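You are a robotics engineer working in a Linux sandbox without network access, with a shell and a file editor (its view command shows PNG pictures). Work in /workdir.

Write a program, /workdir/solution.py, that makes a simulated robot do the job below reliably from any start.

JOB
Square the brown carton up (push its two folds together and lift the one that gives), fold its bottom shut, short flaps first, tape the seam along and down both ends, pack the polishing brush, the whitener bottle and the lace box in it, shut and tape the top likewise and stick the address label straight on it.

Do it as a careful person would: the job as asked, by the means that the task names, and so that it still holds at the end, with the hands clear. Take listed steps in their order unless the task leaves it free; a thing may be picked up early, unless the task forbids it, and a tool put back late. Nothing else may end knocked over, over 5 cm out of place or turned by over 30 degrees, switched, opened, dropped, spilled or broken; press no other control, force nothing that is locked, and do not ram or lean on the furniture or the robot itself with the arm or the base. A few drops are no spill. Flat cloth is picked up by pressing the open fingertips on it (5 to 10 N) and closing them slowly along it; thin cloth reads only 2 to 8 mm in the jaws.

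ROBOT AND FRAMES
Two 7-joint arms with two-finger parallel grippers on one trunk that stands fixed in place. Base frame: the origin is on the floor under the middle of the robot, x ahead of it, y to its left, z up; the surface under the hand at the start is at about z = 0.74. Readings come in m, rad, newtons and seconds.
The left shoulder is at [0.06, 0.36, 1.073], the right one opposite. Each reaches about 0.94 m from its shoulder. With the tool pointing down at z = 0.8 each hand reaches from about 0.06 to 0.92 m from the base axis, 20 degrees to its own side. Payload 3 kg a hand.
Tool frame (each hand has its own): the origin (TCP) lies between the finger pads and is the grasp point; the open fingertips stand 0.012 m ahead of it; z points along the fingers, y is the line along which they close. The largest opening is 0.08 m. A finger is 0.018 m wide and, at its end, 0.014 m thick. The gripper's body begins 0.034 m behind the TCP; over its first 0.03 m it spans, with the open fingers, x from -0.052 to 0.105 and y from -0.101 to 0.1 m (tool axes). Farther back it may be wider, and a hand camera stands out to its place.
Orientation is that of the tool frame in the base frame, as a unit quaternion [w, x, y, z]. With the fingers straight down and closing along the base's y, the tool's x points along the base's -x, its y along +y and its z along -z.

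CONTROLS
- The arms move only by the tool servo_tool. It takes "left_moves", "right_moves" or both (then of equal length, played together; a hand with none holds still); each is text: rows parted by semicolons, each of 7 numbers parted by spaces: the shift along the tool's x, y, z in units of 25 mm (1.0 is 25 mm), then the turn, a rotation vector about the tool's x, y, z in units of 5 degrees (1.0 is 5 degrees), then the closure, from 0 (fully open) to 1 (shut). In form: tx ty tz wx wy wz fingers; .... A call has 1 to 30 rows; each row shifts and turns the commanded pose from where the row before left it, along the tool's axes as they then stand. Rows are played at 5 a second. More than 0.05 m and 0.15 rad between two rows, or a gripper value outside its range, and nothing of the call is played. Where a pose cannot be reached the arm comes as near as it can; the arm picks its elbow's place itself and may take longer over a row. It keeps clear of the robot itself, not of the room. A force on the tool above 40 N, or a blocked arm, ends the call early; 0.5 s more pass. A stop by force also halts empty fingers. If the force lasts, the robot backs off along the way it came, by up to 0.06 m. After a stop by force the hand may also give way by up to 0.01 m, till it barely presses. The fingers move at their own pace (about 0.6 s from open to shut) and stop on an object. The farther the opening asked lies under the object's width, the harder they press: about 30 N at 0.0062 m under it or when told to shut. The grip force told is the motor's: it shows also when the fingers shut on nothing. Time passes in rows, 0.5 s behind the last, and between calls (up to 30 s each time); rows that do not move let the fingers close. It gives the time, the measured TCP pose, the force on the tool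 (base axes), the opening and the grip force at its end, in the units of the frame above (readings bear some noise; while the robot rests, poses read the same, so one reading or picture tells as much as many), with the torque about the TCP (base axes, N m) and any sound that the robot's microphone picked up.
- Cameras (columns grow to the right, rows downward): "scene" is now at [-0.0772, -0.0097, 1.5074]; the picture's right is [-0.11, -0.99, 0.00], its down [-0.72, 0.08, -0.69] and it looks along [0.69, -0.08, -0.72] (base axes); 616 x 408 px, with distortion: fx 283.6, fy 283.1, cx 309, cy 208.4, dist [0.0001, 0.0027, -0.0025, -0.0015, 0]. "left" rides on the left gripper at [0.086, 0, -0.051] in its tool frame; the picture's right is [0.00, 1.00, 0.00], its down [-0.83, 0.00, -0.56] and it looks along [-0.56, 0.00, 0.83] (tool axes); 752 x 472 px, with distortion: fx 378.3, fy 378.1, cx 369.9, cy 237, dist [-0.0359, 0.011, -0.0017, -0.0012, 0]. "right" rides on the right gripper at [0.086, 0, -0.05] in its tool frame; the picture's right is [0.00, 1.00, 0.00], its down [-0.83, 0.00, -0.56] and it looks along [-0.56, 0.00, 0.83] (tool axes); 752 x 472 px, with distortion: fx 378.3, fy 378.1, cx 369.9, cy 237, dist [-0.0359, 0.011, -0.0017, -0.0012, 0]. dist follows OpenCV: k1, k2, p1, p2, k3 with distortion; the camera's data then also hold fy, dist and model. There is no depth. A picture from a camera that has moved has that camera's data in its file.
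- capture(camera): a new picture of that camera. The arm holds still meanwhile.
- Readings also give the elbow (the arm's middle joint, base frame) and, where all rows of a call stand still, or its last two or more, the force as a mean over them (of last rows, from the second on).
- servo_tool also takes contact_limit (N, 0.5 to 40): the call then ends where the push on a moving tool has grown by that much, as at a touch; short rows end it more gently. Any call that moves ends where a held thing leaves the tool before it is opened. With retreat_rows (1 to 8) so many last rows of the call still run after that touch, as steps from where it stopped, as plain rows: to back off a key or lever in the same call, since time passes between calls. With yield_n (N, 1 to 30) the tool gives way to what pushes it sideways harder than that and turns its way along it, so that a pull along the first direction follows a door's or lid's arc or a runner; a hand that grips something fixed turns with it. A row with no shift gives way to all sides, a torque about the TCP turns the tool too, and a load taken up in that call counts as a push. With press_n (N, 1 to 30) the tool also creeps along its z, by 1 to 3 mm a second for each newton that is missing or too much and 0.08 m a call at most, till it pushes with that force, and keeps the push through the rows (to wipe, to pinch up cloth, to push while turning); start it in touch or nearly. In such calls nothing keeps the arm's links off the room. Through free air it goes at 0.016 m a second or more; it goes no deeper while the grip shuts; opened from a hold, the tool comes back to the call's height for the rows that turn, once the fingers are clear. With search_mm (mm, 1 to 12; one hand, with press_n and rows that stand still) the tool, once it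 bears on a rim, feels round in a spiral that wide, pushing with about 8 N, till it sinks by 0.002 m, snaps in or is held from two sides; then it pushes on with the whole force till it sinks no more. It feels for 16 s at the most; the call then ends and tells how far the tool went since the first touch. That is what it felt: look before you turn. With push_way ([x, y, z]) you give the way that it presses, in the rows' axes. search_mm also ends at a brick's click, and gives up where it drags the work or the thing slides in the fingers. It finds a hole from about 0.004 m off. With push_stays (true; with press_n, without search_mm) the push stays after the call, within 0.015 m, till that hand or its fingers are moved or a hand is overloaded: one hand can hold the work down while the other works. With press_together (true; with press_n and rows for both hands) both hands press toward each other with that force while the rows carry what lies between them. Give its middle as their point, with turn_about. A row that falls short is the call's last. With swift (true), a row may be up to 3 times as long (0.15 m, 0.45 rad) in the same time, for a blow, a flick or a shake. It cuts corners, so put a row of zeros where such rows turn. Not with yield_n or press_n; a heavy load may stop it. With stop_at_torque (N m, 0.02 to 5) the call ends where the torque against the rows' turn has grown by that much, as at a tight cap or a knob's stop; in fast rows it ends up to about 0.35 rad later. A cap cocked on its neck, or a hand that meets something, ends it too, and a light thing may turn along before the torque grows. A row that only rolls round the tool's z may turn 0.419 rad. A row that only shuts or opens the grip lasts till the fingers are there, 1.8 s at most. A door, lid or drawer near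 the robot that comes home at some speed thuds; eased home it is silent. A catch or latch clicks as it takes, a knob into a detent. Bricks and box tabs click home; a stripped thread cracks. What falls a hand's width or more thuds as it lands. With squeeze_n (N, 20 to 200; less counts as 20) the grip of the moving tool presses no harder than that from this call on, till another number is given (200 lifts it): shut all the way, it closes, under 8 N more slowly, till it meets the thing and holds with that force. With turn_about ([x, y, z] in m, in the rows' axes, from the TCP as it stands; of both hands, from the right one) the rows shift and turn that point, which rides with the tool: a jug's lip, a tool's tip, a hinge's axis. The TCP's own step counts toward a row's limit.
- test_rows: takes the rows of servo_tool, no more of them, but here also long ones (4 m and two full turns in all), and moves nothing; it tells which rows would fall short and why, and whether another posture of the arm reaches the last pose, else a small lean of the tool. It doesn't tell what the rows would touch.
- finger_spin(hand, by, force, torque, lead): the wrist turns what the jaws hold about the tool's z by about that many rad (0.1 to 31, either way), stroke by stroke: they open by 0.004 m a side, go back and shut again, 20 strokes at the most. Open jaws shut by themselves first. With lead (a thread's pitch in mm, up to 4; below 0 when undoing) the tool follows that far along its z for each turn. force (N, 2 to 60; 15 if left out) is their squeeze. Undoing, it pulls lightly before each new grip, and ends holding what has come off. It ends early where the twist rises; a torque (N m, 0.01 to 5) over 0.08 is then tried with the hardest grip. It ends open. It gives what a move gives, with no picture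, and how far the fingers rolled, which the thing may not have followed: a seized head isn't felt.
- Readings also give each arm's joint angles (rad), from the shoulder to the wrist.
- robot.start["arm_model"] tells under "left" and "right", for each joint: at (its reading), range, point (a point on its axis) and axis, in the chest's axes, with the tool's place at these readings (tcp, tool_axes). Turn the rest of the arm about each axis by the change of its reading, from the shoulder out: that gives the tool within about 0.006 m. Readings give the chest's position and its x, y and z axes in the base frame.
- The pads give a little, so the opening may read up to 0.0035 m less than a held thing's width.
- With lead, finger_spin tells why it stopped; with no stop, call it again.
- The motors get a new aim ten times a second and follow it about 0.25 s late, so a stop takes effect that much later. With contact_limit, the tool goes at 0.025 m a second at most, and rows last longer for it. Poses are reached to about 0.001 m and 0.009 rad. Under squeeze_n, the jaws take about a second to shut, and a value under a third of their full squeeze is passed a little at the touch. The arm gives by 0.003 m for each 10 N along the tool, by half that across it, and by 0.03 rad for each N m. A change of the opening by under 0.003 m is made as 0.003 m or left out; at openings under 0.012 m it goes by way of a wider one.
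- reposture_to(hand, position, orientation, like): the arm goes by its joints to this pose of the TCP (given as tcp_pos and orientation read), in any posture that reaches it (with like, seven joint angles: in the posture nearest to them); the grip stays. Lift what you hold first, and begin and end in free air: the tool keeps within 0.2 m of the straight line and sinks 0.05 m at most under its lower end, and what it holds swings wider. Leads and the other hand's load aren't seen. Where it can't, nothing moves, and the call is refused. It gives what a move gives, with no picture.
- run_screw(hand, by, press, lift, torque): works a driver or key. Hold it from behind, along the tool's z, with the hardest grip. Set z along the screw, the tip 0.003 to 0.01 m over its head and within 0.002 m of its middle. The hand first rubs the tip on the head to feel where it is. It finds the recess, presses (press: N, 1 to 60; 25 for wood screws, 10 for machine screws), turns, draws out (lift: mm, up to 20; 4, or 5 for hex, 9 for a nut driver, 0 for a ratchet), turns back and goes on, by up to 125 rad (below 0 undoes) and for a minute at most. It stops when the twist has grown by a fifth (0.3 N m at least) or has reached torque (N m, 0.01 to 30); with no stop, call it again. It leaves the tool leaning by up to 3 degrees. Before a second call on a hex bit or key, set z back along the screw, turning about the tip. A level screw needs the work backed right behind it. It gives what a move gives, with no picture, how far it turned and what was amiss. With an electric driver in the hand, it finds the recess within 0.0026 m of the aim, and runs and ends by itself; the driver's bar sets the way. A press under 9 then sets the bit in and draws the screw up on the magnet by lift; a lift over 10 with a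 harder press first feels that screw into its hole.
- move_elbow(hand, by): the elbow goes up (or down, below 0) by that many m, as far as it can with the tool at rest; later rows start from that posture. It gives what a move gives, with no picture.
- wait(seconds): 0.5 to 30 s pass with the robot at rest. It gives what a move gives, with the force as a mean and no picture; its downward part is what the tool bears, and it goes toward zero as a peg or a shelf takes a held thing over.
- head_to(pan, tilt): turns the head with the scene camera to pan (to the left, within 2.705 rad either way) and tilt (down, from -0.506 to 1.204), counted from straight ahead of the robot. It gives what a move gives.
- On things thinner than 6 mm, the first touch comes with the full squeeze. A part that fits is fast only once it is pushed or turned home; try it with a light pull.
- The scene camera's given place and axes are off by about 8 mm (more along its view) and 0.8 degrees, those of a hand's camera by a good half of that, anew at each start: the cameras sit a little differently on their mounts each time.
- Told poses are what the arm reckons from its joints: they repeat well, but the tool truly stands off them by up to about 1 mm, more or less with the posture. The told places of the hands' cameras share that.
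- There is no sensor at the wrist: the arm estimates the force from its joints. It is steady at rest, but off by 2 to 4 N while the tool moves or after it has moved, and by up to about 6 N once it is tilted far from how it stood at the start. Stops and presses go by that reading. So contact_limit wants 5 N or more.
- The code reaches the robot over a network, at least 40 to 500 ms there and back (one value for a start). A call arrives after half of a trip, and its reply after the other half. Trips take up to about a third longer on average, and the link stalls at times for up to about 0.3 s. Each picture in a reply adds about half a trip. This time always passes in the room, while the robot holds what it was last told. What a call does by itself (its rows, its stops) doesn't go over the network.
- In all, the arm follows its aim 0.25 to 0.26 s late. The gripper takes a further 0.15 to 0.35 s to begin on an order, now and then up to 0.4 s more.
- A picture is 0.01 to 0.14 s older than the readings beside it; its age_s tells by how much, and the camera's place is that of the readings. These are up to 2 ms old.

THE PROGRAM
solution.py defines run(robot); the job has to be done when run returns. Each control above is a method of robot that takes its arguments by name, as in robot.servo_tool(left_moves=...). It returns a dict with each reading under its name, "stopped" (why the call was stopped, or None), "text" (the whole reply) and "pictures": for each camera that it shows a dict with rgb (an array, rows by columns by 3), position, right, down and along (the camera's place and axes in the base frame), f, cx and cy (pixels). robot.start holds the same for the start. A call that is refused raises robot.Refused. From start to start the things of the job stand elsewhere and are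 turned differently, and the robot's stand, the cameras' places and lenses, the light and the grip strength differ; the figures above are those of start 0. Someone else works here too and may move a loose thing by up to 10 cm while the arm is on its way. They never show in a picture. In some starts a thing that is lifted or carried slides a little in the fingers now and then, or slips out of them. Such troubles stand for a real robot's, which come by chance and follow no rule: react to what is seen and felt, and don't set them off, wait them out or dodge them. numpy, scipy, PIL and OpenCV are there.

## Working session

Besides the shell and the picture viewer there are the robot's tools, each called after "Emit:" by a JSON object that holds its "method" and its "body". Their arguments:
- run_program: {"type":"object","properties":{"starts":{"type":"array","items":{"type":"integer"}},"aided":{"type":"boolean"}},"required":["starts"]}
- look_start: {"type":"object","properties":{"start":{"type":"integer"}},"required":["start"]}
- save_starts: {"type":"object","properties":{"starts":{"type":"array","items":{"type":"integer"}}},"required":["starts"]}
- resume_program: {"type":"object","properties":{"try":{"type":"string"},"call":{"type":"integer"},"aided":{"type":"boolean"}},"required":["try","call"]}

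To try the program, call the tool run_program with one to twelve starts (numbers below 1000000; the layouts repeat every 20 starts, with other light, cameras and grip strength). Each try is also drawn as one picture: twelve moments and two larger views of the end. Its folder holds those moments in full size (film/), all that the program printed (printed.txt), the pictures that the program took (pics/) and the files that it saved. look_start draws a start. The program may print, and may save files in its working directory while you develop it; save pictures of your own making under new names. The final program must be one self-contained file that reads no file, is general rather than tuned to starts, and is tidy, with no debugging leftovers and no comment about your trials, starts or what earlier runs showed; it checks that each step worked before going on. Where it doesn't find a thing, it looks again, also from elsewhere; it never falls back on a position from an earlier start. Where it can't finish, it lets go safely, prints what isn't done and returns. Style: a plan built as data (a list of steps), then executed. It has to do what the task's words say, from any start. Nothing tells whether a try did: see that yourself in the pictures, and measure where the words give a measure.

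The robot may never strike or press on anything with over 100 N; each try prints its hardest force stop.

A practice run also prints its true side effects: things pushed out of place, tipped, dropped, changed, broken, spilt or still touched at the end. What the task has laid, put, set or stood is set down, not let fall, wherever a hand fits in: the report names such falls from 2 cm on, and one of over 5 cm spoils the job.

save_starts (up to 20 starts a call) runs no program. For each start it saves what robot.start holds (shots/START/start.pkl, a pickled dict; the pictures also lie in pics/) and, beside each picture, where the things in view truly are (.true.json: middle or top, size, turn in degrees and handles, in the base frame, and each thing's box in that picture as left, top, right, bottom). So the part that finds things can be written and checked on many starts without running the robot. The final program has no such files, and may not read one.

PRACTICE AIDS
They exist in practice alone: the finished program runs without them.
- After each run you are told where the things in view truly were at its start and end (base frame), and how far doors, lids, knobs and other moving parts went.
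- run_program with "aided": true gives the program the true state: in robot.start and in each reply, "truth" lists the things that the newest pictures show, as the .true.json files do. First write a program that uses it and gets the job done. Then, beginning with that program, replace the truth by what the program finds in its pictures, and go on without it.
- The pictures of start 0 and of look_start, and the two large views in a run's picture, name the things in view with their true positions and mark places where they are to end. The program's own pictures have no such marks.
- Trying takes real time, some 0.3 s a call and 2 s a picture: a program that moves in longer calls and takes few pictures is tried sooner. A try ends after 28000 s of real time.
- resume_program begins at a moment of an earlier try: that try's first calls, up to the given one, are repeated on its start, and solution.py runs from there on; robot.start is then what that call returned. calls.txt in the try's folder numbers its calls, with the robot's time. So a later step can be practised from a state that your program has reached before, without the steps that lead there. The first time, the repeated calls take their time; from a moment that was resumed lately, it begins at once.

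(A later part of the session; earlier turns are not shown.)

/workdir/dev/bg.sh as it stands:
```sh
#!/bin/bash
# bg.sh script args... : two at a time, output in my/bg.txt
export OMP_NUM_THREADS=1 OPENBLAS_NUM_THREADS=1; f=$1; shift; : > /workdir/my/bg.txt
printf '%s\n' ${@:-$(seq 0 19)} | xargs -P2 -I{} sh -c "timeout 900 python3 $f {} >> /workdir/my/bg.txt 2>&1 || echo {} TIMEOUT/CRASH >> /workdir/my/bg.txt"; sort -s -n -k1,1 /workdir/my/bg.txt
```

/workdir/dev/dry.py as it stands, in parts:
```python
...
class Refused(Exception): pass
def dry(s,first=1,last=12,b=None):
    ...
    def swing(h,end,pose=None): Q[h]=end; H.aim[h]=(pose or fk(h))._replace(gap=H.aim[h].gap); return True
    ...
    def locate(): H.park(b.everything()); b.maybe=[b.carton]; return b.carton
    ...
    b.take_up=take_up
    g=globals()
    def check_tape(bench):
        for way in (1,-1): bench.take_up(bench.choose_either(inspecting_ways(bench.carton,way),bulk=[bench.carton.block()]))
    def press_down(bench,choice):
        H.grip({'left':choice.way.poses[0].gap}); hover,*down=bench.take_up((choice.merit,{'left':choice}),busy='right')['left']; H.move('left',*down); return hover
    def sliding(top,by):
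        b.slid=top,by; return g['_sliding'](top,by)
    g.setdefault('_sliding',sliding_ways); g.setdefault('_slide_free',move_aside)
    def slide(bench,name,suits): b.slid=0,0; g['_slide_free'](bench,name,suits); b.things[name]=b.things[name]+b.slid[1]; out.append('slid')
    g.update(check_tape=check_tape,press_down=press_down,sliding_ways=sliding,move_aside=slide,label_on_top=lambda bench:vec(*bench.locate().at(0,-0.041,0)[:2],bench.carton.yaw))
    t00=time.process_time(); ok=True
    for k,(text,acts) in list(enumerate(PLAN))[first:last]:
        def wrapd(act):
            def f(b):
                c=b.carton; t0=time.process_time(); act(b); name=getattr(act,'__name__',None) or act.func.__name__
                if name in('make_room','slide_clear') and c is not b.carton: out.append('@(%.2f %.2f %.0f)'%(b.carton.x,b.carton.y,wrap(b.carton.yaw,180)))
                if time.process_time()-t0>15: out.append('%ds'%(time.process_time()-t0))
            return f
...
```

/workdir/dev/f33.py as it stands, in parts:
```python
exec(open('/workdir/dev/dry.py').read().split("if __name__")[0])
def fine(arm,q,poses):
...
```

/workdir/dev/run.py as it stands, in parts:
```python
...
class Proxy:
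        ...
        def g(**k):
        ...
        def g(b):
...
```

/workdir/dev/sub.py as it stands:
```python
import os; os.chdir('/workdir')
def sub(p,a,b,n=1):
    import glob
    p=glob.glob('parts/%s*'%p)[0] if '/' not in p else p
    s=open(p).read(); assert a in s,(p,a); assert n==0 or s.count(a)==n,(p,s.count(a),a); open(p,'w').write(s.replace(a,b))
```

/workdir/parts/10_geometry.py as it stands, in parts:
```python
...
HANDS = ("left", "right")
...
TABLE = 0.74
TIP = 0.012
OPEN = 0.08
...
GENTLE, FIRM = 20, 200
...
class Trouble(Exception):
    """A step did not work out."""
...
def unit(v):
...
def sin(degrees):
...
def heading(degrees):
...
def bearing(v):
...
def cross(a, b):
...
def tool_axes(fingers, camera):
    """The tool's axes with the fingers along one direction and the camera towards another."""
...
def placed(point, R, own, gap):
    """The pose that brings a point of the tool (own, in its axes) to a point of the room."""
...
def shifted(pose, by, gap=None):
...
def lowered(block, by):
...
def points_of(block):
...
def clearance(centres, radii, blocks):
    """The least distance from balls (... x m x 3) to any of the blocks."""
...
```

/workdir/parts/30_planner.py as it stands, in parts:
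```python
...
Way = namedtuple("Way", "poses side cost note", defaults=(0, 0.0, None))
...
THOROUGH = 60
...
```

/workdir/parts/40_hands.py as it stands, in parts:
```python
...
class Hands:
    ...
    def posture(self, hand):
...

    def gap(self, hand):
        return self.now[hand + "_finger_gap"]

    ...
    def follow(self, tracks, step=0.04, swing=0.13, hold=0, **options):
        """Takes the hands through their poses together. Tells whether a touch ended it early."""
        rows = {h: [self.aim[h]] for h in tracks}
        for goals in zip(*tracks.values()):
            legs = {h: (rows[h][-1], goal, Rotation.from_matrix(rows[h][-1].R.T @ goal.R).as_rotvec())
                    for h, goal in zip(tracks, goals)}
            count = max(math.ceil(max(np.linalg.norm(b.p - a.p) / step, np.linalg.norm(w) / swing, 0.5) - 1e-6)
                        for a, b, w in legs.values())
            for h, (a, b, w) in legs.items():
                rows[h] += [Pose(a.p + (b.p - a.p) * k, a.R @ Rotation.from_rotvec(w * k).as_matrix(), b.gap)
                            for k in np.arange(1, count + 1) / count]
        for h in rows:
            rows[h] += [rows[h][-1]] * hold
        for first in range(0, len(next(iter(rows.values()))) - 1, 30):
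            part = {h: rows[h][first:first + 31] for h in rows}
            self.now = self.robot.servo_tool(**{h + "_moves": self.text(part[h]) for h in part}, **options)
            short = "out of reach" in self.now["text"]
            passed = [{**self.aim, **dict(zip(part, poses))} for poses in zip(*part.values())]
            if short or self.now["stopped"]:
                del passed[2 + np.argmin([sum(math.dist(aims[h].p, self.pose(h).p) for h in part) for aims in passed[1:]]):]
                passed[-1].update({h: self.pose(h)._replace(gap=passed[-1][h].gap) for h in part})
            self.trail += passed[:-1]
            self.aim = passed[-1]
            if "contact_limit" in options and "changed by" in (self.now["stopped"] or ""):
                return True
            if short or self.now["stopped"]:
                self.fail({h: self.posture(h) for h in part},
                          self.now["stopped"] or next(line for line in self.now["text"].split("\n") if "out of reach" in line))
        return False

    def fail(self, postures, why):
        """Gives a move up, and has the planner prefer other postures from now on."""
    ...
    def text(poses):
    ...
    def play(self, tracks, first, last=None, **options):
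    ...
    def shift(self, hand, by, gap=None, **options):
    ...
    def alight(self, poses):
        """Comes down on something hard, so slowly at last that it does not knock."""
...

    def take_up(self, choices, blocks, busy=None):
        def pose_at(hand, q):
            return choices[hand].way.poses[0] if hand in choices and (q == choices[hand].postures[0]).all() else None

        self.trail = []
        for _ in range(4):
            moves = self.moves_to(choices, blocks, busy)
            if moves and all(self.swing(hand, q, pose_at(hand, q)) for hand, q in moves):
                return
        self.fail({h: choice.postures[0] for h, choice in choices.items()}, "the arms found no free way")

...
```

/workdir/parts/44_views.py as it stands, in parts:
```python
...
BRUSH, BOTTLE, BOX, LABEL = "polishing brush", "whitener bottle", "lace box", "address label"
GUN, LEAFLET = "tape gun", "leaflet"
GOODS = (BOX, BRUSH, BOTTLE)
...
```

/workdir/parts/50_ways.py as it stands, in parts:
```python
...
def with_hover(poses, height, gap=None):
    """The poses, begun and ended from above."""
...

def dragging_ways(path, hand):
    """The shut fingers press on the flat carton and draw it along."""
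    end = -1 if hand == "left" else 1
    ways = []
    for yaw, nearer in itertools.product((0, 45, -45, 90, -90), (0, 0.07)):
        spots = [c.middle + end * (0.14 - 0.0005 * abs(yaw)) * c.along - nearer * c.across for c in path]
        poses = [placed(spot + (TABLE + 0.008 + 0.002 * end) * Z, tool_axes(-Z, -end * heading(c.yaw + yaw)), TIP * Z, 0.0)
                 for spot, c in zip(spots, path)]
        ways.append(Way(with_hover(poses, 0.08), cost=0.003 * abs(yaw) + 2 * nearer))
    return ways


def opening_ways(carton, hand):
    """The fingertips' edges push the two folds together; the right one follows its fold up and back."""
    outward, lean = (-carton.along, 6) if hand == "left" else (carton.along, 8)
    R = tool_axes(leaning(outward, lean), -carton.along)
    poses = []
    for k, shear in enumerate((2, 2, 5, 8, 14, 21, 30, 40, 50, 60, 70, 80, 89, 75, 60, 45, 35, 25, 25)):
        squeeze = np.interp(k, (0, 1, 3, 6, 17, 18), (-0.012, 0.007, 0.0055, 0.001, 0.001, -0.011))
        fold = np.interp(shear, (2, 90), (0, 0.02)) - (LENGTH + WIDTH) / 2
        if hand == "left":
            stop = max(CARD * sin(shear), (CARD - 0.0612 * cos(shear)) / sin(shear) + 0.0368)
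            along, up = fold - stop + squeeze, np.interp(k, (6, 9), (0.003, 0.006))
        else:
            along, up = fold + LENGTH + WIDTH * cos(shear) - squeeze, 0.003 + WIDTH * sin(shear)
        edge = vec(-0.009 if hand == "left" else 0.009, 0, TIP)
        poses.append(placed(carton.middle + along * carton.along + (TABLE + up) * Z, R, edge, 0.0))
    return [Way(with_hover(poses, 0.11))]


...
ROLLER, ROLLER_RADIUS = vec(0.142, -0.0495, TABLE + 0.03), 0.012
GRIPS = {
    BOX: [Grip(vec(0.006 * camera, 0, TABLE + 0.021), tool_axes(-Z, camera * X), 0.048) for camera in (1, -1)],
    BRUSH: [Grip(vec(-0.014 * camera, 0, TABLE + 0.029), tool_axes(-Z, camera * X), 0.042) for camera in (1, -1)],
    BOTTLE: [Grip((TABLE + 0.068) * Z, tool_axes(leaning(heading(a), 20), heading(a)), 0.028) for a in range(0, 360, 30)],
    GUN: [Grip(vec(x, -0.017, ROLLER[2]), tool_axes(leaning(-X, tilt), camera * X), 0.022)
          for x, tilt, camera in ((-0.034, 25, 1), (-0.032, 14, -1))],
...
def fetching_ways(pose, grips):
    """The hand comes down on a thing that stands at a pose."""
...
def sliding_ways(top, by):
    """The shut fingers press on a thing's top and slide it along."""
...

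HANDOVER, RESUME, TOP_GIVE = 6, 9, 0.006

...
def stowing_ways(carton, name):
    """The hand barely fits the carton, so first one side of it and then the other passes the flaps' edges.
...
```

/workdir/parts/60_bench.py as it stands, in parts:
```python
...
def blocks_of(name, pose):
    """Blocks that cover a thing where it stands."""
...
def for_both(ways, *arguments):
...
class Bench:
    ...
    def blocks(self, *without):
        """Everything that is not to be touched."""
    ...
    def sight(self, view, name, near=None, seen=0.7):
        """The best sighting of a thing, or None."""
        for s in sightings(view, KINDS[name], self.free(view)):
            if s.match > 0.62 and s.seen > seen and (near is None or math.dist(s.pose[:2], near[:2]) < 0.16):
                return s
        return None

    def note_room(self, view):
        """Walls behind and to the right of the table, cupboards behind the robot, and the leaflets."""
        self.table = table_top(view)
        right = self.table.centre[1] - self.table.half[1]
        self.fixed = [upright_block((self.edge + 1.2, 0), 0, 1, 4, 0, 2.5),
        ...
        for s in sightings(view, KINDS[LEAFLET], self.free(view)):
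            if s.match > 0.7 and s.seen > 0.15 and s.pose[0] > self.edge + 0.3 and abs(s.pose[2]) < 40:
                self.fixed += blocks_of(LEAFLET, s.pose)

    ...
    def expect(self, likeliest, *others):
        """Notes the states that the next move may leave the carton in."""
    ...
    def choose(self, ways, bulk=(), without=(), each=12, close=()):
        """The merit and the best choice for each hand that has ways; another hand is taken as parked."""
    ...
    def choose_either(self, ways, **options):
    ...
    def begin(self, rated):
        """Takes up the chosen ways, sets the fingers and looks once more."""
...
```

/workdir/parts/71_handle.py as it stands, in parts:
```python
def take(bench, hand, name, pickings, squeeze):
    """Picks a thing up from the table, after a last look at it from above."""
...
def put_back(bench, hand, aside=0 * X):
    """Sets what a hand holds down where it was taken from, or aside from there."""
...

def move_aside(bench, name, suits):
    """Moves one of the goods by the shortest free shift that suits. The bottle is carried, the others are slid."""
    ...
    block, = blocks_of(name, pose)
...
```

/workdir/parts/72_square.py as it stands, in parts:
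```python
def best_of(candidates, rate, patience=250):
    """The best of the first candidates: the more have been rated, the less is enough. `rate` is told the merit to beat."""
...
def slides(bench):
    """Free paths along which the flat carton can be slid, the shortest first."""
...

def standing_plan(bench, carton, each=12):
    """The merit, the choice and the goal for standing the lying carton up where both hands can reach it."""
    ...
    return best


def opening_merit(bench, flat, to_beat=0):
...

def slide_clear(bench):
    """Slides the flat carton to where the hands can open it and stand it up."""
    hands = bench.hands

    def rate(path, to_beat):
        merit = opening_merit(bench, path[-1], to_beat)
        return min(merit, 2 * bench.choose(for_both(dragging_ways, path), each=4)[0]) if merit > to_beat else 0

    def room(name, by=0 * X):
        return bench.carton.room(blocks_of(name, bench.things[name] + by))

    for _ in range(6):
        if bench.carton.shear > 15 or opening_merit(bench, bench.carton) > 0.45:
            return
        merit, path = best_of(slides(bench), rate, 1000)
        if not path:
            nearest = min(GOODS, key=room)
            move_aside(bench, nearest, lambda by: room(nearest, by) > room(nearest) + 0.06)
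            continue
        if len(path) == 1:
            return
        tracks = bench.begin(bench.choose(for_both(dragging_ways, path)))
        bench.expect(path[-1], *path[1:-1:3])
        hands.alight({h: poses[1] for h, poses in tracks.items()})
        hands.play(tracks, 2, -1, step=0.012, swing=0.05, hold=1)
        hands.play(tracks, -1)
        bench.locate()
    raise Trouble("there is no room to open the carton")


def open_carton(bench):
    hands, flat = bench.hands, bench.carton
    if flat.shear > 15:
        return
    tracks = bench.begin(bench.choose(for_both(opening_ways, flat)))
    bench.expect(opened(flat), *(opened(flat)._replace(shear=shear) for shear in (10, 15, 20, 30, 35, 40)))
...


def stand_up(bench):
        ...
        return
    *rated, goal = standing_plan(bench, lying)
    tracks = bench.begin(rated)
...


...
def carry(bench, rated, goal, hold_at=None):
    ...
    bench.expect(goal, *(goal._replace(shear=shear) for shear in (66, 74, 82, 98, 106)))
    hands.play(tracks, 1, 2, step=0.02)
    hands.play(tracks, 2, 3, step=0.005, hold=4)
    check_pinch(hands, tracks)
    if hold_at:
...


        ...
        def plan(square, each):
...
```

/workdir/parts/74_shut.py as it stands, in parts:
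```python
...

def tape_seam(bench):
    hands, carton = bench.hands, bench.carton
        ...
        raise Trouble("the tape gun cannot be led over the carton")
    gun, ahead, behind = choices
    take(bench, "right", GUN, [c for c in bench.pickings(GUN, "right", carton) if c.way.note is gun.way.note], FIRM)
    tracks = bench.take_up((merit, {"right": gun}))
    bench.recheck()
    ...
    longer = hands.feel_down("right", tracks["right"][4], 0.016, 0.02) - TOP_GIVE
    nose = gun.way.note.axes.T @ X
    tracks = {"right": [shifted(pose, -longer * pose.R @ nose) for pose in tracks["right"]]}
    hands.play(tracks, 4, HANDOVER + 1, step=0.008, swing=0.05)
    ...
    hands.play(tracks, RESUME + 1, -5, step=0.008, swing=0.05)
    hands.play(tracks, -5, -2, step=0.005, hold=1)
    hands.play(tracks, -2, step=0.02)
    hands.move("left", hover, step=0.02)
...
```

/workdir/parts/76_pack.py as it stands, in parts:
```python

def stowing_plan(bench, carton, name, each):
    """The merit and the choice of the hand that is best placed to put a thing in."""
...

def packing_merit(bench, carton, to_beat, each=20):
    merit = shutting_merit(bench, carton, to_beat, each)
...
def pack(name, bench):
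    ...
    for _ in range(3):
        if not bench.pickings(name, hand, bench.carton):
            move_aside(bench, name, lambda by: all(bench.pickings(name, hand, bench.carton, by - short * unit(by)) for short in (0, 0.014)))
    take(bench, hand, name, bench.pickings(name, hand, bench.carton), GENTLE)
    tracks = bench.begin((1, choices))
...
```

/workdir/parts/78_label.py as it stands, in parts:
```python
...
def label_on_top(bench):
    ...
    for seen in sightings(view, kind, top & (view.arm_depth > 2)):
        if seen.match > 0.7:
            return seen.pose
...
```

```bash
cd /workdir && python3 - <<'EOF'
exec(open('dev/sub.py').read())
# one-hand drag
s=open('parts/50_ways.py').read()
a=s.index('def dragging_ways'); b=s.index('def opening_ways')
s=s[:a]+'''def dragging_ways(path):
    """The spread fingertips press on the flat carton and draw it along."""
    ways = []
    for yaw, (along, across) in itertools.product(range(0, 360, 45), ((0, 0), (0.06, 0), (-0.06, 0), (0, -0.06))):
        poses = [placed(c.middle + along * c.along + across * c.across + (TABLE + 0.002) * Z,
                        tool_axes(-Z, heading(c.yaw + yaw)), TIP * Z, OPEN) for c in path]
        ways.append(Way(with_hover(poses, 0.08), cost=2 * math.hypot(along, across)))
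    return ways


'''+s[b:]
open('parts/50_ways.py','w').write(s)

s=open('parts/72_square.py').read()
a=s.index('def slide_clear'); b=s.index('def open_carton')
s=s[:a]+'''def slide_clear(bench):
    """Slides the flat carton to where the hands can open it and stand it up, moving goods aside where they hem it in."""
    hands = bench.hands

    def rate(path, to_beat):
        merit = opening_merit(bench, path[-1], to_beat)
        return min(merit, 2 * bench.choose_either(dragging_ways(path), each=3)[0]) if merit > to_beat else 0

    def room(name, by=0 * X):
        return bench.carton.room(blocks_of(name, bench.things[name] + by))

    for attempt in range(7):
        if bench.carton.shear > 15 or opening_merit(bench, bench.carton) > 0.45:
            return
        merit, path = best_of(slides(bench), rate, 1000)
        moves = (way_aside(bench, name, bench.carton, lambda by: room(name, by) > room(name) + 0.05)
                 for name in sorted(GOODS, key=room) if merit < 0.45 and attempt < 4 and room(name) < 0.12)
        move = next(filter(None, moves), None)
        if move:
            move()
        elif not path:
            break
        elif len(path) == 1:
            return
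        else:
            tracks = bench.begin(bench.choose_either(dragging_ways(path)))
            bench.expect(path[-1], *path[1:-1:3])
            hands.alight({h: poses[1] for h, poses in tracks.items()})
            hands.play(tracks, 2, -1, step=0.012, swing=0.05, hold=1)
            hands.play(tracks, -1)
            bench.locate()
    raise Trouble("there is no room to open the carton")


'''+s[b:]
open('parts/72_square.py','w').write(s)
sub('72','bench.begin(bench.choose(for_both(opening_ways, flat)))','bench.begin(bench.choose(for_both(opening_ways, flat), each=THOROUGH))')
sub('72','def standing_plan(bench, carton, each=12):','def standing_plan(bench, carton, each):')
sub('72','*rated, goal = standing_plan(bench, lying)','*rated, goal = standing_plan(bench, lying, THOROUGH // 3)')
sub('72','''    hands.play(tracks, 1, 2, step=0.02)
    hands.play(tracks, 2, 3, step=0.005, hold=4)
''','''    if hands.play(tracks, 1, 2, step=0.005, contact_limit=20):
        raise Trouble("a hand came down on the carton")
    hands.play(tracks, 2, 3, step=0.005, hold=4)
''')

s=open('parts/71_handle.py').read()
a=s.index('def move_aside')
s=s[:a]+'''def lift_aside(bench, hand, name, pickings, by):
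    take(bench, hand, name, pickings, GENTLE)
    put_back(bench, hand, by)


def slide_aside(bench, rated):
    hands = bench.hands
    tracks = bench.begin(rated)
    hands.alight({h: poses[1] for h, poses in tracks.items()})
    hands.play(tracks, 2, 3, step=0.003, hold=1)
    hands.play(tracks, 3)
    bench.locate()


def way_aside(bench, name, carton, suits):
    """The move that shifts one of the goods by the shortest free way that suits, or None. The bottle is lifted, others slid."""
    pose, bulk = bench.things[name], [carton.block()]
    block, = blocks_of(name, pose)
    others = bench.blocks(name) + bulk
    needed = min(0.008, clearance(points_of(block), 0.0, others) - 0.001)
    shifts = sorted(itertools.product((0.03, 0.045, 0.06, 0.08, 0.11), range(0, 360, 30)),
                    key=lambda shift: shift[0] * (1 + abs(sin(shift[1]))))
    for by in (far * heading(pose[2] + way) for far, way in shifts):
        swept = np.concatenate([points_of(block) + k * by for k in (0.3, 0.6, 1)])
        if clearance(swept, 0.0, others) < needed or pose[0] + by[0] < bench.edge + 0.045 or not suits(by):
            continue
        if name == BOTTLE:
            for hand in HANDS:
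                grips = [choice.way.note for choice in bench.pickings(name, hand, carton, by)]
                pickings = [c for c in bench.pickings(name, hand, carton) if any(c.way.note is grip for grip in grips)]
                if pickings:
                    return partial(lift_aside, bench, hand, name, pickings, by)
        else:
            rated = bench.choose_either(sliding_ways(block.centre + block.half * Z, by), bulk=bulk, without=[name])
            if rated[0] > 0.3:
                return partial(slide_aside, bench, rated)
    return None
'''
open('parts/71_handle.py','w').write(s)

s=open('parts/76_pack.py').read()
a=s.index('def stowing_plan'); b=s.index('def packing_merit')
s=s[:a]+'''def way_to_free(bench, name, hand, carton):
    """The move after which a hand can pick up a thing that is hemmed in, or None."""
    return way_aside(bench, name, carton, lambda by: all(bench.pickings(name, hand, carton, by - short * unit(by))
                                                         for short in (0, 0.014)))


def stowing_plan(bench, carton, name, each):
    """The merit and the choice of the hand that is best placed to put a thing in. Later things are likely to come free."""
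    plans, pose, block = [(0, None)], bench.things[name], carton.block()
    later = any(other in bench.things for other in GOODS[:GOODS.index(name)])
    for hand in HANDS:
        merit, choices = bench.choose({hand: stowing_ways(carton, name)}, each=each, close=[lowered(block, 0.008)])
        if merit and not bench.pickings(name, hand, carton):
            slid = pose + 0.06 * heading(bearing(carton.middle - pose))
            merit = min(merit, 0.91, bench.choose({hand: fetching_ways(slid, GRIPS[name])}, without=bench.things, each=6)[0])
            merit = merit if merit and (later or way_to_free(bench, name, hand, carton)) else 0
        plans.append((merit, choices))
    return max(plans, key=lambda plan: plan[0])


'''+s[b:]
open('parts/76_pack.py','w').write(s)
sub('76','''        if not bench.pickings(name, hand, bench.carton):
            move_aside(bench, name, lambda by: all(bench.pickings(name, hand, bench.carton, by - short * unit(by)) for short in (0, 0.014)))
''','''        move = not bench.pickings(name, hand, bench.carton) and way_to_free(bench, name, hand, bench.carton)
        if move:
            move()
''')

# tape walls by feel
sub('74','''def tape_seam(bench):''','''def roll_on_wall(hands, poses, grip, inward):
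    """Leads the roller against a wall till the wrist feels the push or the gun gives in the fingers, then along the wall."""
    lever = cross(poses[0].R @ grip.axes.T @ (ROLLER - grip.point), -inward)
    hands.move("right", shifted(poses[0], -0.026 * inward), step=0.02)
    hands.move("right", shifted(poses[0], -0.018 * inward), step=0.004, hold=1)
    free, gap = hands.torque("right"), hands.gap("right")
    for depth in np.arange(-0.012, 0.013, 0.002):
        hands.move("right", shifted(poses[0], depth * inward), step=0.003, hold=1)
        if (hands.torque("right") - free) @ lever > WALL_PUSH * lever @ lever or hands.gap("right") > gap + 0.0005:
            break
    hands.move("right", *(shifted(pose, depth * inward) for pose in poses[1:]), step=0.005, hold=1)


def tape_seam(bench):''')
sub('74','''    hands.play(tracks, 1, 2, step=0.02)
    hands.play(tracks, 2, 4, step=0.006)
    longer''','''    hands.play(tracks, 1, 2, step=0.02)
    roll_on_wall(hands, tracks["right"][2:4], grip, travel)
    longer''')
sub('74','''    gun, ahead, behind = choices
    take(bench, "right", GUN, [c for c in bench.pickings(GUN, "right", carton) if c.way.note is gun.way.note], FIRM)''','''    gun, ahead, behind = choices
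    grip, travel = gun.way.note, gun.way.side * carton.along
    take(bench, "right", GUN, [c for c in bench.pickings(GUN, "right", carton) if c.way.note is grip], FIRM)''')
sub('74','''    nose = gun.way.note.axes.T @ X
    tracks = {"right": [shifted(pose, -longer * pose.R @ nose) for''','''    tracks = {"right": [shifted(pose, -longer * pose.R @ grip.axes.T @ X) for''')
sub('74','''    hands.play(tracks, -5, -2, step=0.005, hold=1)
''','''    roll_on_wall(hands, tracks["right"][-5:-2], grip, -travel)
''')
sub('50','HANDOVER, RESUME, TOP_GIVE = 6, 9, 0.006','HANDOVER, RESUME = 6, 9\nTOP_GIVE, WALL_PUSH = 0.006, 6.5')
sub('40','''    def gap(self, hand):''','''    def torque(self, hand):
        return np.array(self.now[hand + "_torque"])

    def gap(self, hand):''')
# rehearsal
sub('40','''            if moves and all(self.swing(hand, q, pose_at(hand, q)) for hand, q in moves):
                return
''','''            if moves and all(self.swing(hand, q, pose_at(hand, q)) for hand, q in moves):
                return self.rehearse({h: [self.aim[h], *choice.way.poses[1:31]] for h, choice in choices.items()})
''')
sub('40','''    def take_up(self, choices, blocks, busy=None):''','''    def rehearse(self, tracks):
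        """Asks the robot whether it can follow the tracks, before they are begun."""
        if any(len(poses) > 1 for poses in tracks.values()):
            verdict = self.robot.test_rows(**{h + "_moves": self.text(poses) for h, poses in tracks.items()})["text"]
            print(verdict, file=self.robot.log)

    def take_up(self, choices, blocks, busy=None):''')
sub('dev/dry.py','''    g.setdefault('_sliding',sliding_ways); g.setdefault('_slide_free',move_aside)
    def slide(bench,name,suits): b.slid=0,0; g['_slide_free'](bench,name,suits); b.things[name]=b.things[name]+b.slid[1]; out.append('slid')
    g.update(check_tape=check_tape,press_down=press_down,sliding_ways=sliding,move_aside=slide,''','''    g.setdefault('_slide_free',slide_aside); H.rehearse=lambda t:None; H.torque=lambda h:np.zeros(3)
    def slide(bench,rated):
        P=next(iter(rated[1].values())).way.poses; g['_slide_free'](bench,rated); name=min((n for n in GOODS if n in b.things),key=lambda n:math.dist(b.things[n][:2],P[1].p[:2]))
        b.things[name]=b.things[name]+(P[2].p-P[1].p)*(1,1,0); out.append('slid')
    g.update(check_tape=check_tape,press_down=press_down,slide_aside=slide,''')
sub('dev/dry.py','''    def sliding(top,by):
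        b.slid=top,by; return g['_sliding'](top,by)
''','')
EOF
./mk.py from 067_start29 3 4; (dev/bg.sh dev/dry.py 19 12 0 6 3 11 > my/dry_a.txt 2>&1 &)
```

```text
runs/067_start29 358.0 ['138 358.0 s reposture_to\n']
```

Emit:
{"method": "resume_program", "body": {"try": "067_start29", "call": 139, "aided": true}}

```text
start 29: the program ran to its end; ended at 523 s after 90 calls; force stops 0; side effects: none; picture: runs/071_start29/film.png
truly, at the start (base frame, m): brown carton middle [0.431, -0.201, 0.742], turned -74.0 degrees; polishing brush middle [0.38, 0.015, 0.759], turned 113.0 degrees; brown carton inside top [0.388, -0.213, 0.828], turned -74.0 degrees; whitener bottle middle [0.315, 0.192, 0.775], turned 179.0 degrees; lace box middle [0.453, 0.2, 0.755], turned 30.0 degrees; address label middle [0.58, 0.053, 0.815], turned -58.0 degrees; brown carton back wall middle [0.477, -0.364, 0.752], turned to 178.0 degrees (shut 90.0, open 0.0); brown carton back top flap middle [0.568, -0.338, 0.752], turned to 0.0 degrees (shut 90.0, open 0.0); brown carton back bottom flap middle [0.387, -0.39, 0.752], turned to 0.0 degrees (shut 90.0, open 0.0); brown carton front top flap middle [0.521, -0.175, 0.742], turned to 0.0 degrees (shut 90.0, open 0.0); leaflet middle [0.757, -0.293, 0.873], turned -97.0 degrees; brown carton left wall middle [0.421, -0.167, 0.749], turned to 2.0 degrees (shut 90.0, open 0.0); brown carton left top flap middle [0.508, -0.142, 0.749], turned to 0.0 degrees (shut 90.0, open 0.0); label feeder middle [0.602, 0.067, 0.777], turned -58.0 degrees; brown carton front bottom flap middle [0.341, -0.226, 0.742], turned to 0.0 degrees (shut 90.0, open 0.0); brown carton left bottom flap middle [0.335, -0.191,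 0.749], turned to 0.0 degrees (shut 90.0, open 0.0)
truly, at the end (base frame, m): brown carton middle [0.433, -0.143, 0.876], turned -128.0 degrees; polishing brush middle [0.341, 0.146, 0.759], turned 113.0 degrees; brown carton inside top [0.502, -0.196, 0.921], turned -128.0 degrees; whitener bottle middle [0.304, 0.218, 0.775], turned 177.0 degrees; lace box middle [0.453, 0.2, 0.755], turned 30.0 degrees; address label middle [0.58, 0.053, 0.815], turned -58.0 degrees; brown carton left wall middle [0.575, -0.102, 0.876], turned to 87.7 degrees (shut 90.0, open 0.0); brown carton left bottom flap middle [0.547, -0.135, 0.916], turned to 99.8 degrees (shut 90.0, open 0.0); label feeder middle [0.602, 0.067, 0.777], turned -58.0 degrees; brown carton front bottom flap middle [0.468, -0.169, 0.927], turned to 90.5 degrees (shut 90.0, open 0.0); brown carton left top flap middle [0.575, -0.101, 0.787], turned to -1.3 degrees (shut 90.0, open 0.0); brown carton back bottom flap middle [0.533, -0.228, 0.927], turned to 90.5 degrees (shut 90.0, open 0.0); brown carton right bottom flap middle [0.453, -0.262, 0.916], turned to 99.6 degrees (shut 90.0, open 0.0); brown carton back wall middle [0.567, -0.254, 0.876], turned to 92.3 degrees (shut 90.0, open 0.0); brown carton right wall middle [0.426, -0.295, 0.876], turned to 87.7 degrees (shut 90.0, open 0.0); brown carton front top flap middle [0.434, -0.143, 0.783], turned to 0.4 degrees (shut 90.0, open 0.0)
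truly, parts that move: brown carton back wall turns from 90 (shut) to 0 (open) degrees: 178 at the start, 92.3 to 178 on the way, 92.3 at the end; brown carton back top flap turns from 90 (shut) to 0 (open) degrees: 0 at the start, 0 to 1.2 on the way, 1.2 at the end; brown carton back bottom flap turns from 90 (shut) to 0 (open) degrees: 0 at the start, 0 to 90.5 on the way, 90.5 at the end; brown carton front top flap turns from 90 (shut) to 0 (open) degrees: 0 at the start, -1.1 to 0.7 on the way, 0.4 at the end; brown carton left wall turns from 90 (shut) to 0 (open) degrees: 2 at the start, 2 to 87.7 on the way, 87.7 at the end; brown carton left top flap turns from 90 (shut) to 0 (open) degrees: 0 at the start, -1.3 to 0 on the way, -1.3 at the end; brown carton front bottom flap turns from 90 (shut) to 0 (open) degrees: 0 at the start, 0 to 90.5 on the way, 90.5 at the end; brown carton left bottom flap turns from 90 (shut) to 0 (open) degrees: 0 at the start, 0 to 100.7 on the way, 99.8 at the end
ALL DONE bottom up 0.4987 -0.1985 yaw -128.5 sh 90.0 fl [87. 89. 89. 89.] | [0.433, -0.143, 0.876] -128.0/90 LW=88 LBF=100 FBF=90 BBF=90 RBF=100
```

```bash
cd /workdir && sed 's/l p\[[^]]*\] F\(\[[^]]*\]\) g[0-9./]* r /LF\1 /; s/servo_tool//; s/_moves//g; s/, / /g' runs/071_start29/log.txt | grep -v reposture | cut -c1-170 | sed -n 8,75p
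```

```text
367.4  {'right': 3} LF[-0.9 0.0 -0.7] p[0.4 -0.5716 0.8794] F[-2.1 -1.4 -1.3] g57.9/0 []
367.4 capture {'camera': 'scene'} [0.431 -0.141 0.876] -128.0/90 RBF=100 BBF=50 FBF=48
367.4 capture {'camera': 'right'} [0.431 -0.141 0.876] -128.0/90 RBF=100 BBF=50 FBF=48
tape gun seen [-0.     0.001  0.113] 0.9794104444111926 0.9911660784043174
370.5  {'right': 4} LF[-0.9 -0.1 -0.4] p[0.4004 -0.5706 0.8252] F[-1.5 0.4 0.4] g57.9/0 []
373.5  {'right': 12 'contact_limit': 10} LF[-0.9 -0.1 -0.5] p[0.4005 -0.5707 0.7708] F[0.5 0.5 0.5] g57.9/0 []
376.3  {'right': 7 'squeeze_n': 200} LF[-0.8 -0.2 -0.5] p[0.4004 -0.5707 0.7708] F[1.5 0.2 1.7] g22.0/23 []
378.5  {'right': 8} LF[-0.8 -0.9 -0.4] p[0.4001 -0.5711 0.881] F[-0.7 0.1 -6.7] g22.0/23 []
OTHER POSTURE [-2.   -0.09  1.25  2.68  1.71  0.61  1.22] [-1.908 -0.07 1.152 2.676 1.695 0.588 1.227]
OTHER POSTURE [-1.33 -0.2   0.78  2.48  1.5   0.74  0.86] [-1.272 -0.185 0.724 2.484 1.494 0.724 0.846]
OTHER POSTURE [ 1.56 -0.82 -1.09  1.52  0.51  1.48 -1.  ] [1.415 -0.609 -1.175 1.496 0.759 1.604 -1.127]
OTHER POSTURE [ 1.88 -0.91 -1.37  1.22  0.58  1.27 -1.41] [1.861 -0.822 -1.464 1.21 0.707 1.314 -1.452]
395.3 test_rows {'right': 17} l pNone FNone g0.0/0 r pNone FNone g0.0/0 ['every row is in reach']
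every row is in reach
395.3 capture {'camera': 'scene'} [0.431 -0.141 0.876] -128.0/90 LBF=101 FBF=48 LW=88 BBF=50 RBF=100
398.7  {'left': 4} LF[-0.9 0.5 0.5] p[0.6196 -0.0446 1.1465] F[-0.7 2.6 -5.0] g22.0/23 []
OTHER POSTURE [ 0.65  0.11  0.22  1.81  0.06  1.34 -0.77] [0.565 0.117 0.314 1.806 0.054 1.342 -0.768]
404.0 test_rows {'left': 3} l pNone FNone g0.0/0 r pNone FNone g0.0/0 ['every row is in reach']
every row is in reach
405.4  {'left': 2} LF[-0.2 -0.5 -0.3] p[0.6196 -0.0445 1.1465] F[-1.8 4.0 -3.8] g22.0/23 []
408.8  {'left': 14} LF[-1.2 1.2 14.5] p[0.6194 -0.0444 1.1467] F[-1.8 3.9 -3.7] g22.0/23 []
410.8  {'right': 6} LF[-0.6 0.8 14.6] p[0.6067 -0.0603 1.0483] F[-2.6 2.3 -4.3] g22.0/23 []
411.7  {'right': 1} LF[-0.7 1.1 14.9] p[0.6043 -0.0632 1.0492] F[0.6 2.2 -4.1] g22.0/23 []
413.0  {'right': 3} LF[-0.8 0.8 14.7] p[0.5993 -0.0696 1.0487] F[0.1 2.3 -4.0] g22.0/23 []
414.3  {'right': 3} LF[-0.9 0.8 14.7] p[0.596 -0.0741 1.0485] F[0.7 5.3 -3.1] g22.0/23 []
415.4  {'right': 2} LF[-0.8 0.3 14.4] p[0.5952 -0.0754 1.0493] F[2.6 4.1 -4.1] g22.0/23 []
416.6  {'right': 2} LF[-1.0 0.4 14.7] p[0.5944 -0.0768 1.0488] F[2.0 8.4 -3.4] g22.0/23 []
417.7  {'right': 2} LF[-1.3 -0.5 14.7] p[0.5926 -0.0783 1.0494] F[1.2 6.5 -3.9] g22.2/23 []
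418.8  {'right': 2} LF[-1.2 -0.2 14.7] p[0.5916 -0.0797 1.0497] F[1.2 6.1 -4.8] g22.3/23 []
419.8  {'right': 2} LF[-1.2 -0.2 14.7] p[0.5908 -0.081 1.0498] F[1.4 7.5 -3.7] g22.6/23 []
424.1  {'right': 18} LF[-1.1 0.6 14.8] p[0.5895 -0.0809 1.1308] F[-2.6 4.1 -4.2] g22.0/23 ['heard: rip rip']
425.2  {'right': 2} LF[-1.0 0.5 14.8] p[0.5858 -0.0856 1.1286] F[-1.7 3.6 -5.0] g22.0/23 []
426.4  {'right': 2} LF[-1.0 0.7 14.9] p[0.5861 -0.0854 1.1255] F[-2.7 3.1 -4.0] g22.0/23 []
427.4  {'right': 2} LF[-1.2 0.8 14.9] p[0.5861 -0.086 1.1218] F[1.1 1.7 -4.5] g22.0/23 []
428.5  {'right': 2} LF[-1.1 0.6 14.8] p[0.5855 -0.0856 1.1195] F[-2.3 2.4 -4.6] g22.0/23 []
429.6  {'right': 2} LF[-0.6 0.3 14.6] p[0.5864 -0.0852 1.1183] F[-2.0 2.1 3.1] g22.0/24 []
432.7  {'right': 12} LF[-0.5 1.0 14.6] p[0.5396 -0.1441 1.1205] F[-0.6 6.4 10.5] g22.0/23 ['heard: rip rip']
434.5  {'left': 5} LF[0.1 -0.2 -0.8] p[0.5398 -0.1443 1.1204] F[-0.1 5.5 11.4] g22.0/24 []
446.4  {'right': 27} LF[-0.3 -0.6 0.7] p[0.4181 -0.2998 1.1025] F[-0.9 4.9 5.1] g22.4/23 ['heard: rip rip rip']
449.5  {'left': 4} LF[-0.3 -0.8 0.7] p[0.418 -0.2999 1.1025] F[-0.9 5.2 6.0] g22.4/23 []
453.7 test_rows {'left': 2} l pNone FNone g0.0/0 r pNone FNone g0.0/0 ['every row is in reach']
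every row is in reach
455.8  {'left': 2} LF[-1.1 -1.1 1.2] p[0.4179 -0.3 1.1026] F[-2.0 3.3 3.9] g22.4/23 []
457.7  {'left': 6} LF[-1.2 0.9 17.2] p[0.418 -0.3001 1.1025] F[-0.6 2.6 3.6] g22.4/23 []
463.6  {'right': 26} LF[-0.3 0.3 16.9] p[0.3163 -0.4277 1.0266] F[0.2 2.2 -6.1] g22.1/23 ['heard: rip rip']
464.5  {'right': 1} LF[-0.7 -0.1 17.1] p[0.3179 -0.4268 1.027] F[-1.6 5.1 -5.3] g22.1/23 []
465.8  {'right': 3} LF[-0.5 0.0 17.0] p[0.3227 -0.42 1.0264] F[-2.6 1.6 -5.4] g22.1/23 []
467.1  {'right': 3} LF[-0.5 0.0 17.0] p[0.3261 -0.4158 1.0271] F[-1.2 3.3 -4.2] g22.1/23 []
468.2  {'right': 2} LF[-0.5 0.0 16.9] p[0.3277 -0.4139 1.0266] F[-2.4 0.5 -6.5] g22.1/23 []
469.3  {'right': 2} LF[-0.3 0.1 16.8] p[0.3285 -0.4133 1.0264] F[-3.5 -1.9 -3.9] g22.1/23 ['heard: rip']
470.4  {'right': 2} LF[-0.3 0.2 16.9] p[0.3289 -0.4118 1.0269] F[-4.8 -2.7 -3.4] g22.2/23 []
471.5  {'right': 2} LF[-0.1 -0.1 16.9] p[0.3308 -0.4104 1.0261] F[-6.5 0.0 -4.8] g22.6/23 ['heard: rip']
472.6  {'right': 2} LF[-0.1 -0.1 17.0] p[0.3321 -0.4093 1.0268] F[-4.4 -1.0 -5.1] g22.9/23 []
476.5  {'right': 16} LF[-0.3 0.1 17.0] p[0.3325 -0.4091 0.9852] F[-4.3 -1.7 -3.3] g23.0/23 ['heard: rip rip']
479.5  {'right': 11} LF[-1.1 0.5 17.5] p[0.3314 -0.4101 1.1528] F[-0.2 2.0 -5.5] g22.9/23 ['heard: snap']
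480.8  {'left': 3} LF[-0.4 -0.7 -0.3] p[0.3321 -0.4097 1.1524] F[-0.4 2.6 -3.9] g22.9/23 []
OTHER POSTURE [-1.42 -0.42  0.73  2.65  1.37  1.02  0.66] [-1.344 -0.398 0.668 2.653 1.342 0.986 0.677]
OTHER POSTURE [-1.93 -0.69  1.51  2.77  1.72  0.8   1.33] [-1.92 -0.632 1.504 2.765 1.7 0.74 1.326]
494.7 test_rows {'right': 1} l pNone FNone g0.0/0 r pNone FNone g0.0/0 ['every row is in reach']
every row is in reach
496.6  {'right': 5} LF[-1.0 -0.5 0.5] p[0.4 -0.5709 0.7898] F[-0.4 0.2 -2.7] g22.0/23 []
498.0  {'right': 3} LF[-1.0 -0.7 0.4] p[0.4006 -0.5708 0.7778] F[0.4 0.4 1.3] g22.0/23 []
500.0  {'right': 7} LF[-1.0 -0.6 0.5] p[0.4002 -0.5713 0.7707] F[0.8 -2.6 -1.7] g22.0/23 []
502.0  {'right': 4} LF[-1.0 -0.7 0.6] p[0.4003 -0.5714 0.7698] F[-0.2 -0.7 0.0] g58.0/0 []
503.7  {'right': 5} LF[-1.4 -1.1 0.1] p[0.4008 -0.5702 0.8799] F[-0.6 -2.0 0.0] g58.0/0 []
509.5 capture {'camera': 'scene'} [0.433 -0.143 0.876] -128.0/90 RBF=100 BBF=90 FBF=90
OTHER POSTURE [-0.75 -0.06 -0.03  2.57  1.    1.71  0.54] [-0.691 -0.063 -0.093 2.564 1.0 1.707 0.545]
514.3 capture {'camera': 'right'} [0.433 -0.143 0.876] -128.0/90 RBF=100 BBF=90 FBF=90 LW=88
```

```bash
cd /workdir && python3 - <<'EOF'
exec(open('dev/sub.py').read())
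sub('74','''    hands.move("right", shifted(poses[0], -0.026 * inward), step=0.02)
    hands.move("right", shifted(poses[0], -0.018 * inward), step=0.004, hold=1)
''','''    hands.move("right", shifted(poses[0], -0.021 * inward), step=0.004, hold=1)
''')
sub('74','np.arange(-0.012, 0.013, 0.002)','np.arange(-0.015, 0.013, 0.002)')
sub('40','''            print(verdict, file=self.robot.log)
''','''            if "every row is in reach" not in verdict:
                self.fail({h: self.posture(h) for h in tracks}, verdict)
''')
sub('60','s.match > 0.62','s.match > 0.66')
sub('60','s.match > 0.7 and','s.match > 0.73 and')
sub('78','seen.match > 0.7:','seen.match > 0.78:')
EOF
python3 dev/z.py 071:29:-1 071:29:-2; cat my/bg.txt | cut -c1-300
```

```text
265_left.png 261_right.png 12 OK 55s |1 @(0.42 -0.25 85) 0.9 |2 @(0.44 -0.16 60) 16s 0.5 |3 0.7 |4 @(0.41 -0.20 20) 1.2 |5 @(0.44 -0.20 60) 1.0 |6 1.0 |7 1.0 |8 0.5 |9 0.8 |10 1.3 |11 1.3
0 OK 38s |1 @(0.53 -0.32 80) 1.1 |2 @(0.52 -0.20 30) 0.8 |3 1.0 |4 1.1 |5 1.0 |6 slid 1.0 |7 1.0 |8 0.7 |9 1.0 |10 1.3 |11 1.3
6 OK 43s |1 @(0.55 -0.31 78) 0.9 |2 @(0.55 -0.16 30) 0.7 |3 0.8 |4 @(0.52 -0.16 20) 1.3 |5 @(0.52 -0.20 40) 15s 1.0 |6 0.4 |7 1.0 |8 0.9 |9 1.0 |10 1.3 |11 1.3
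3 OK 70s |1 @(0.41 -0.34 -36) 15s 0.7 |2 @(0.44 -0.24 40) 18s 0.5 |3 0.9 |4 @(0.50 -0.28 20) 1.1 |5 @(0.41 -0.24 10) 15s 1.0 |6 1.0 |7 1.0 |8 0.9 |9 0.5 |10 1.2 |11 1.3
11 OK 42s |1 0.5 |2 @(0.53 -0.16 30) 1.0 |3 0.8 |4 1.0 |5 @(0.53 -0.16 40) 16s 1.0 |6 slid 1.0 |7 1.0 |8 0.7 |9 0.8 |10 @(0.53 -0.16 20) 1.2 |11 1.3
```

View /workdir/my/m.png

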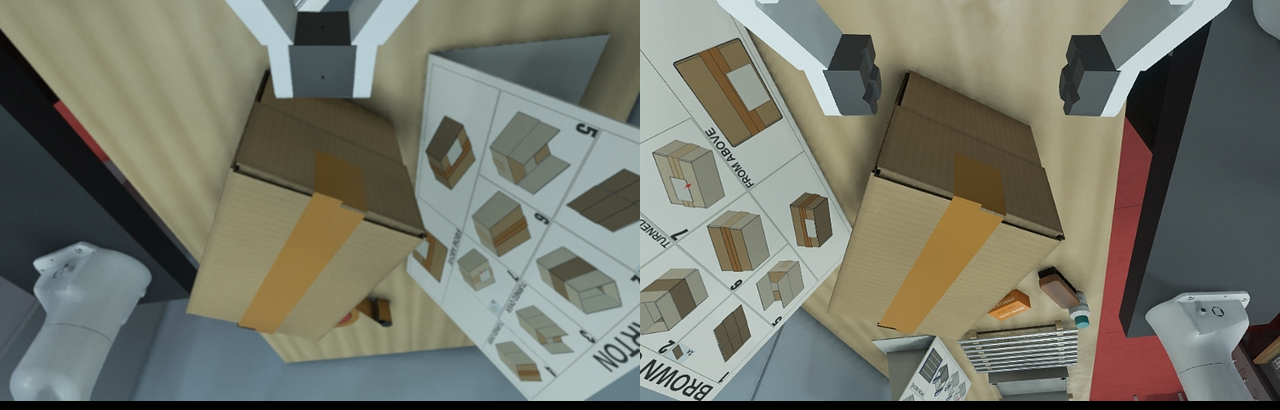

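```bash
cd /workdir
./mk.py 0 12 retry; cat my/bg.txt | tail -1 | cut -c1-250
```

```text
11 OK 42s |1 0.5 |2 @(0.53 -0.16 30) 1.0 |3 0.8 |4 1.0 |5 @(0.53 -0.16 40) 16s 1.0 |6 slid 1.0 |7 1.0 |8 0.7 |9 0.8 |10 @(0.53 -0.16 20) 1.2 |11 1.3
```

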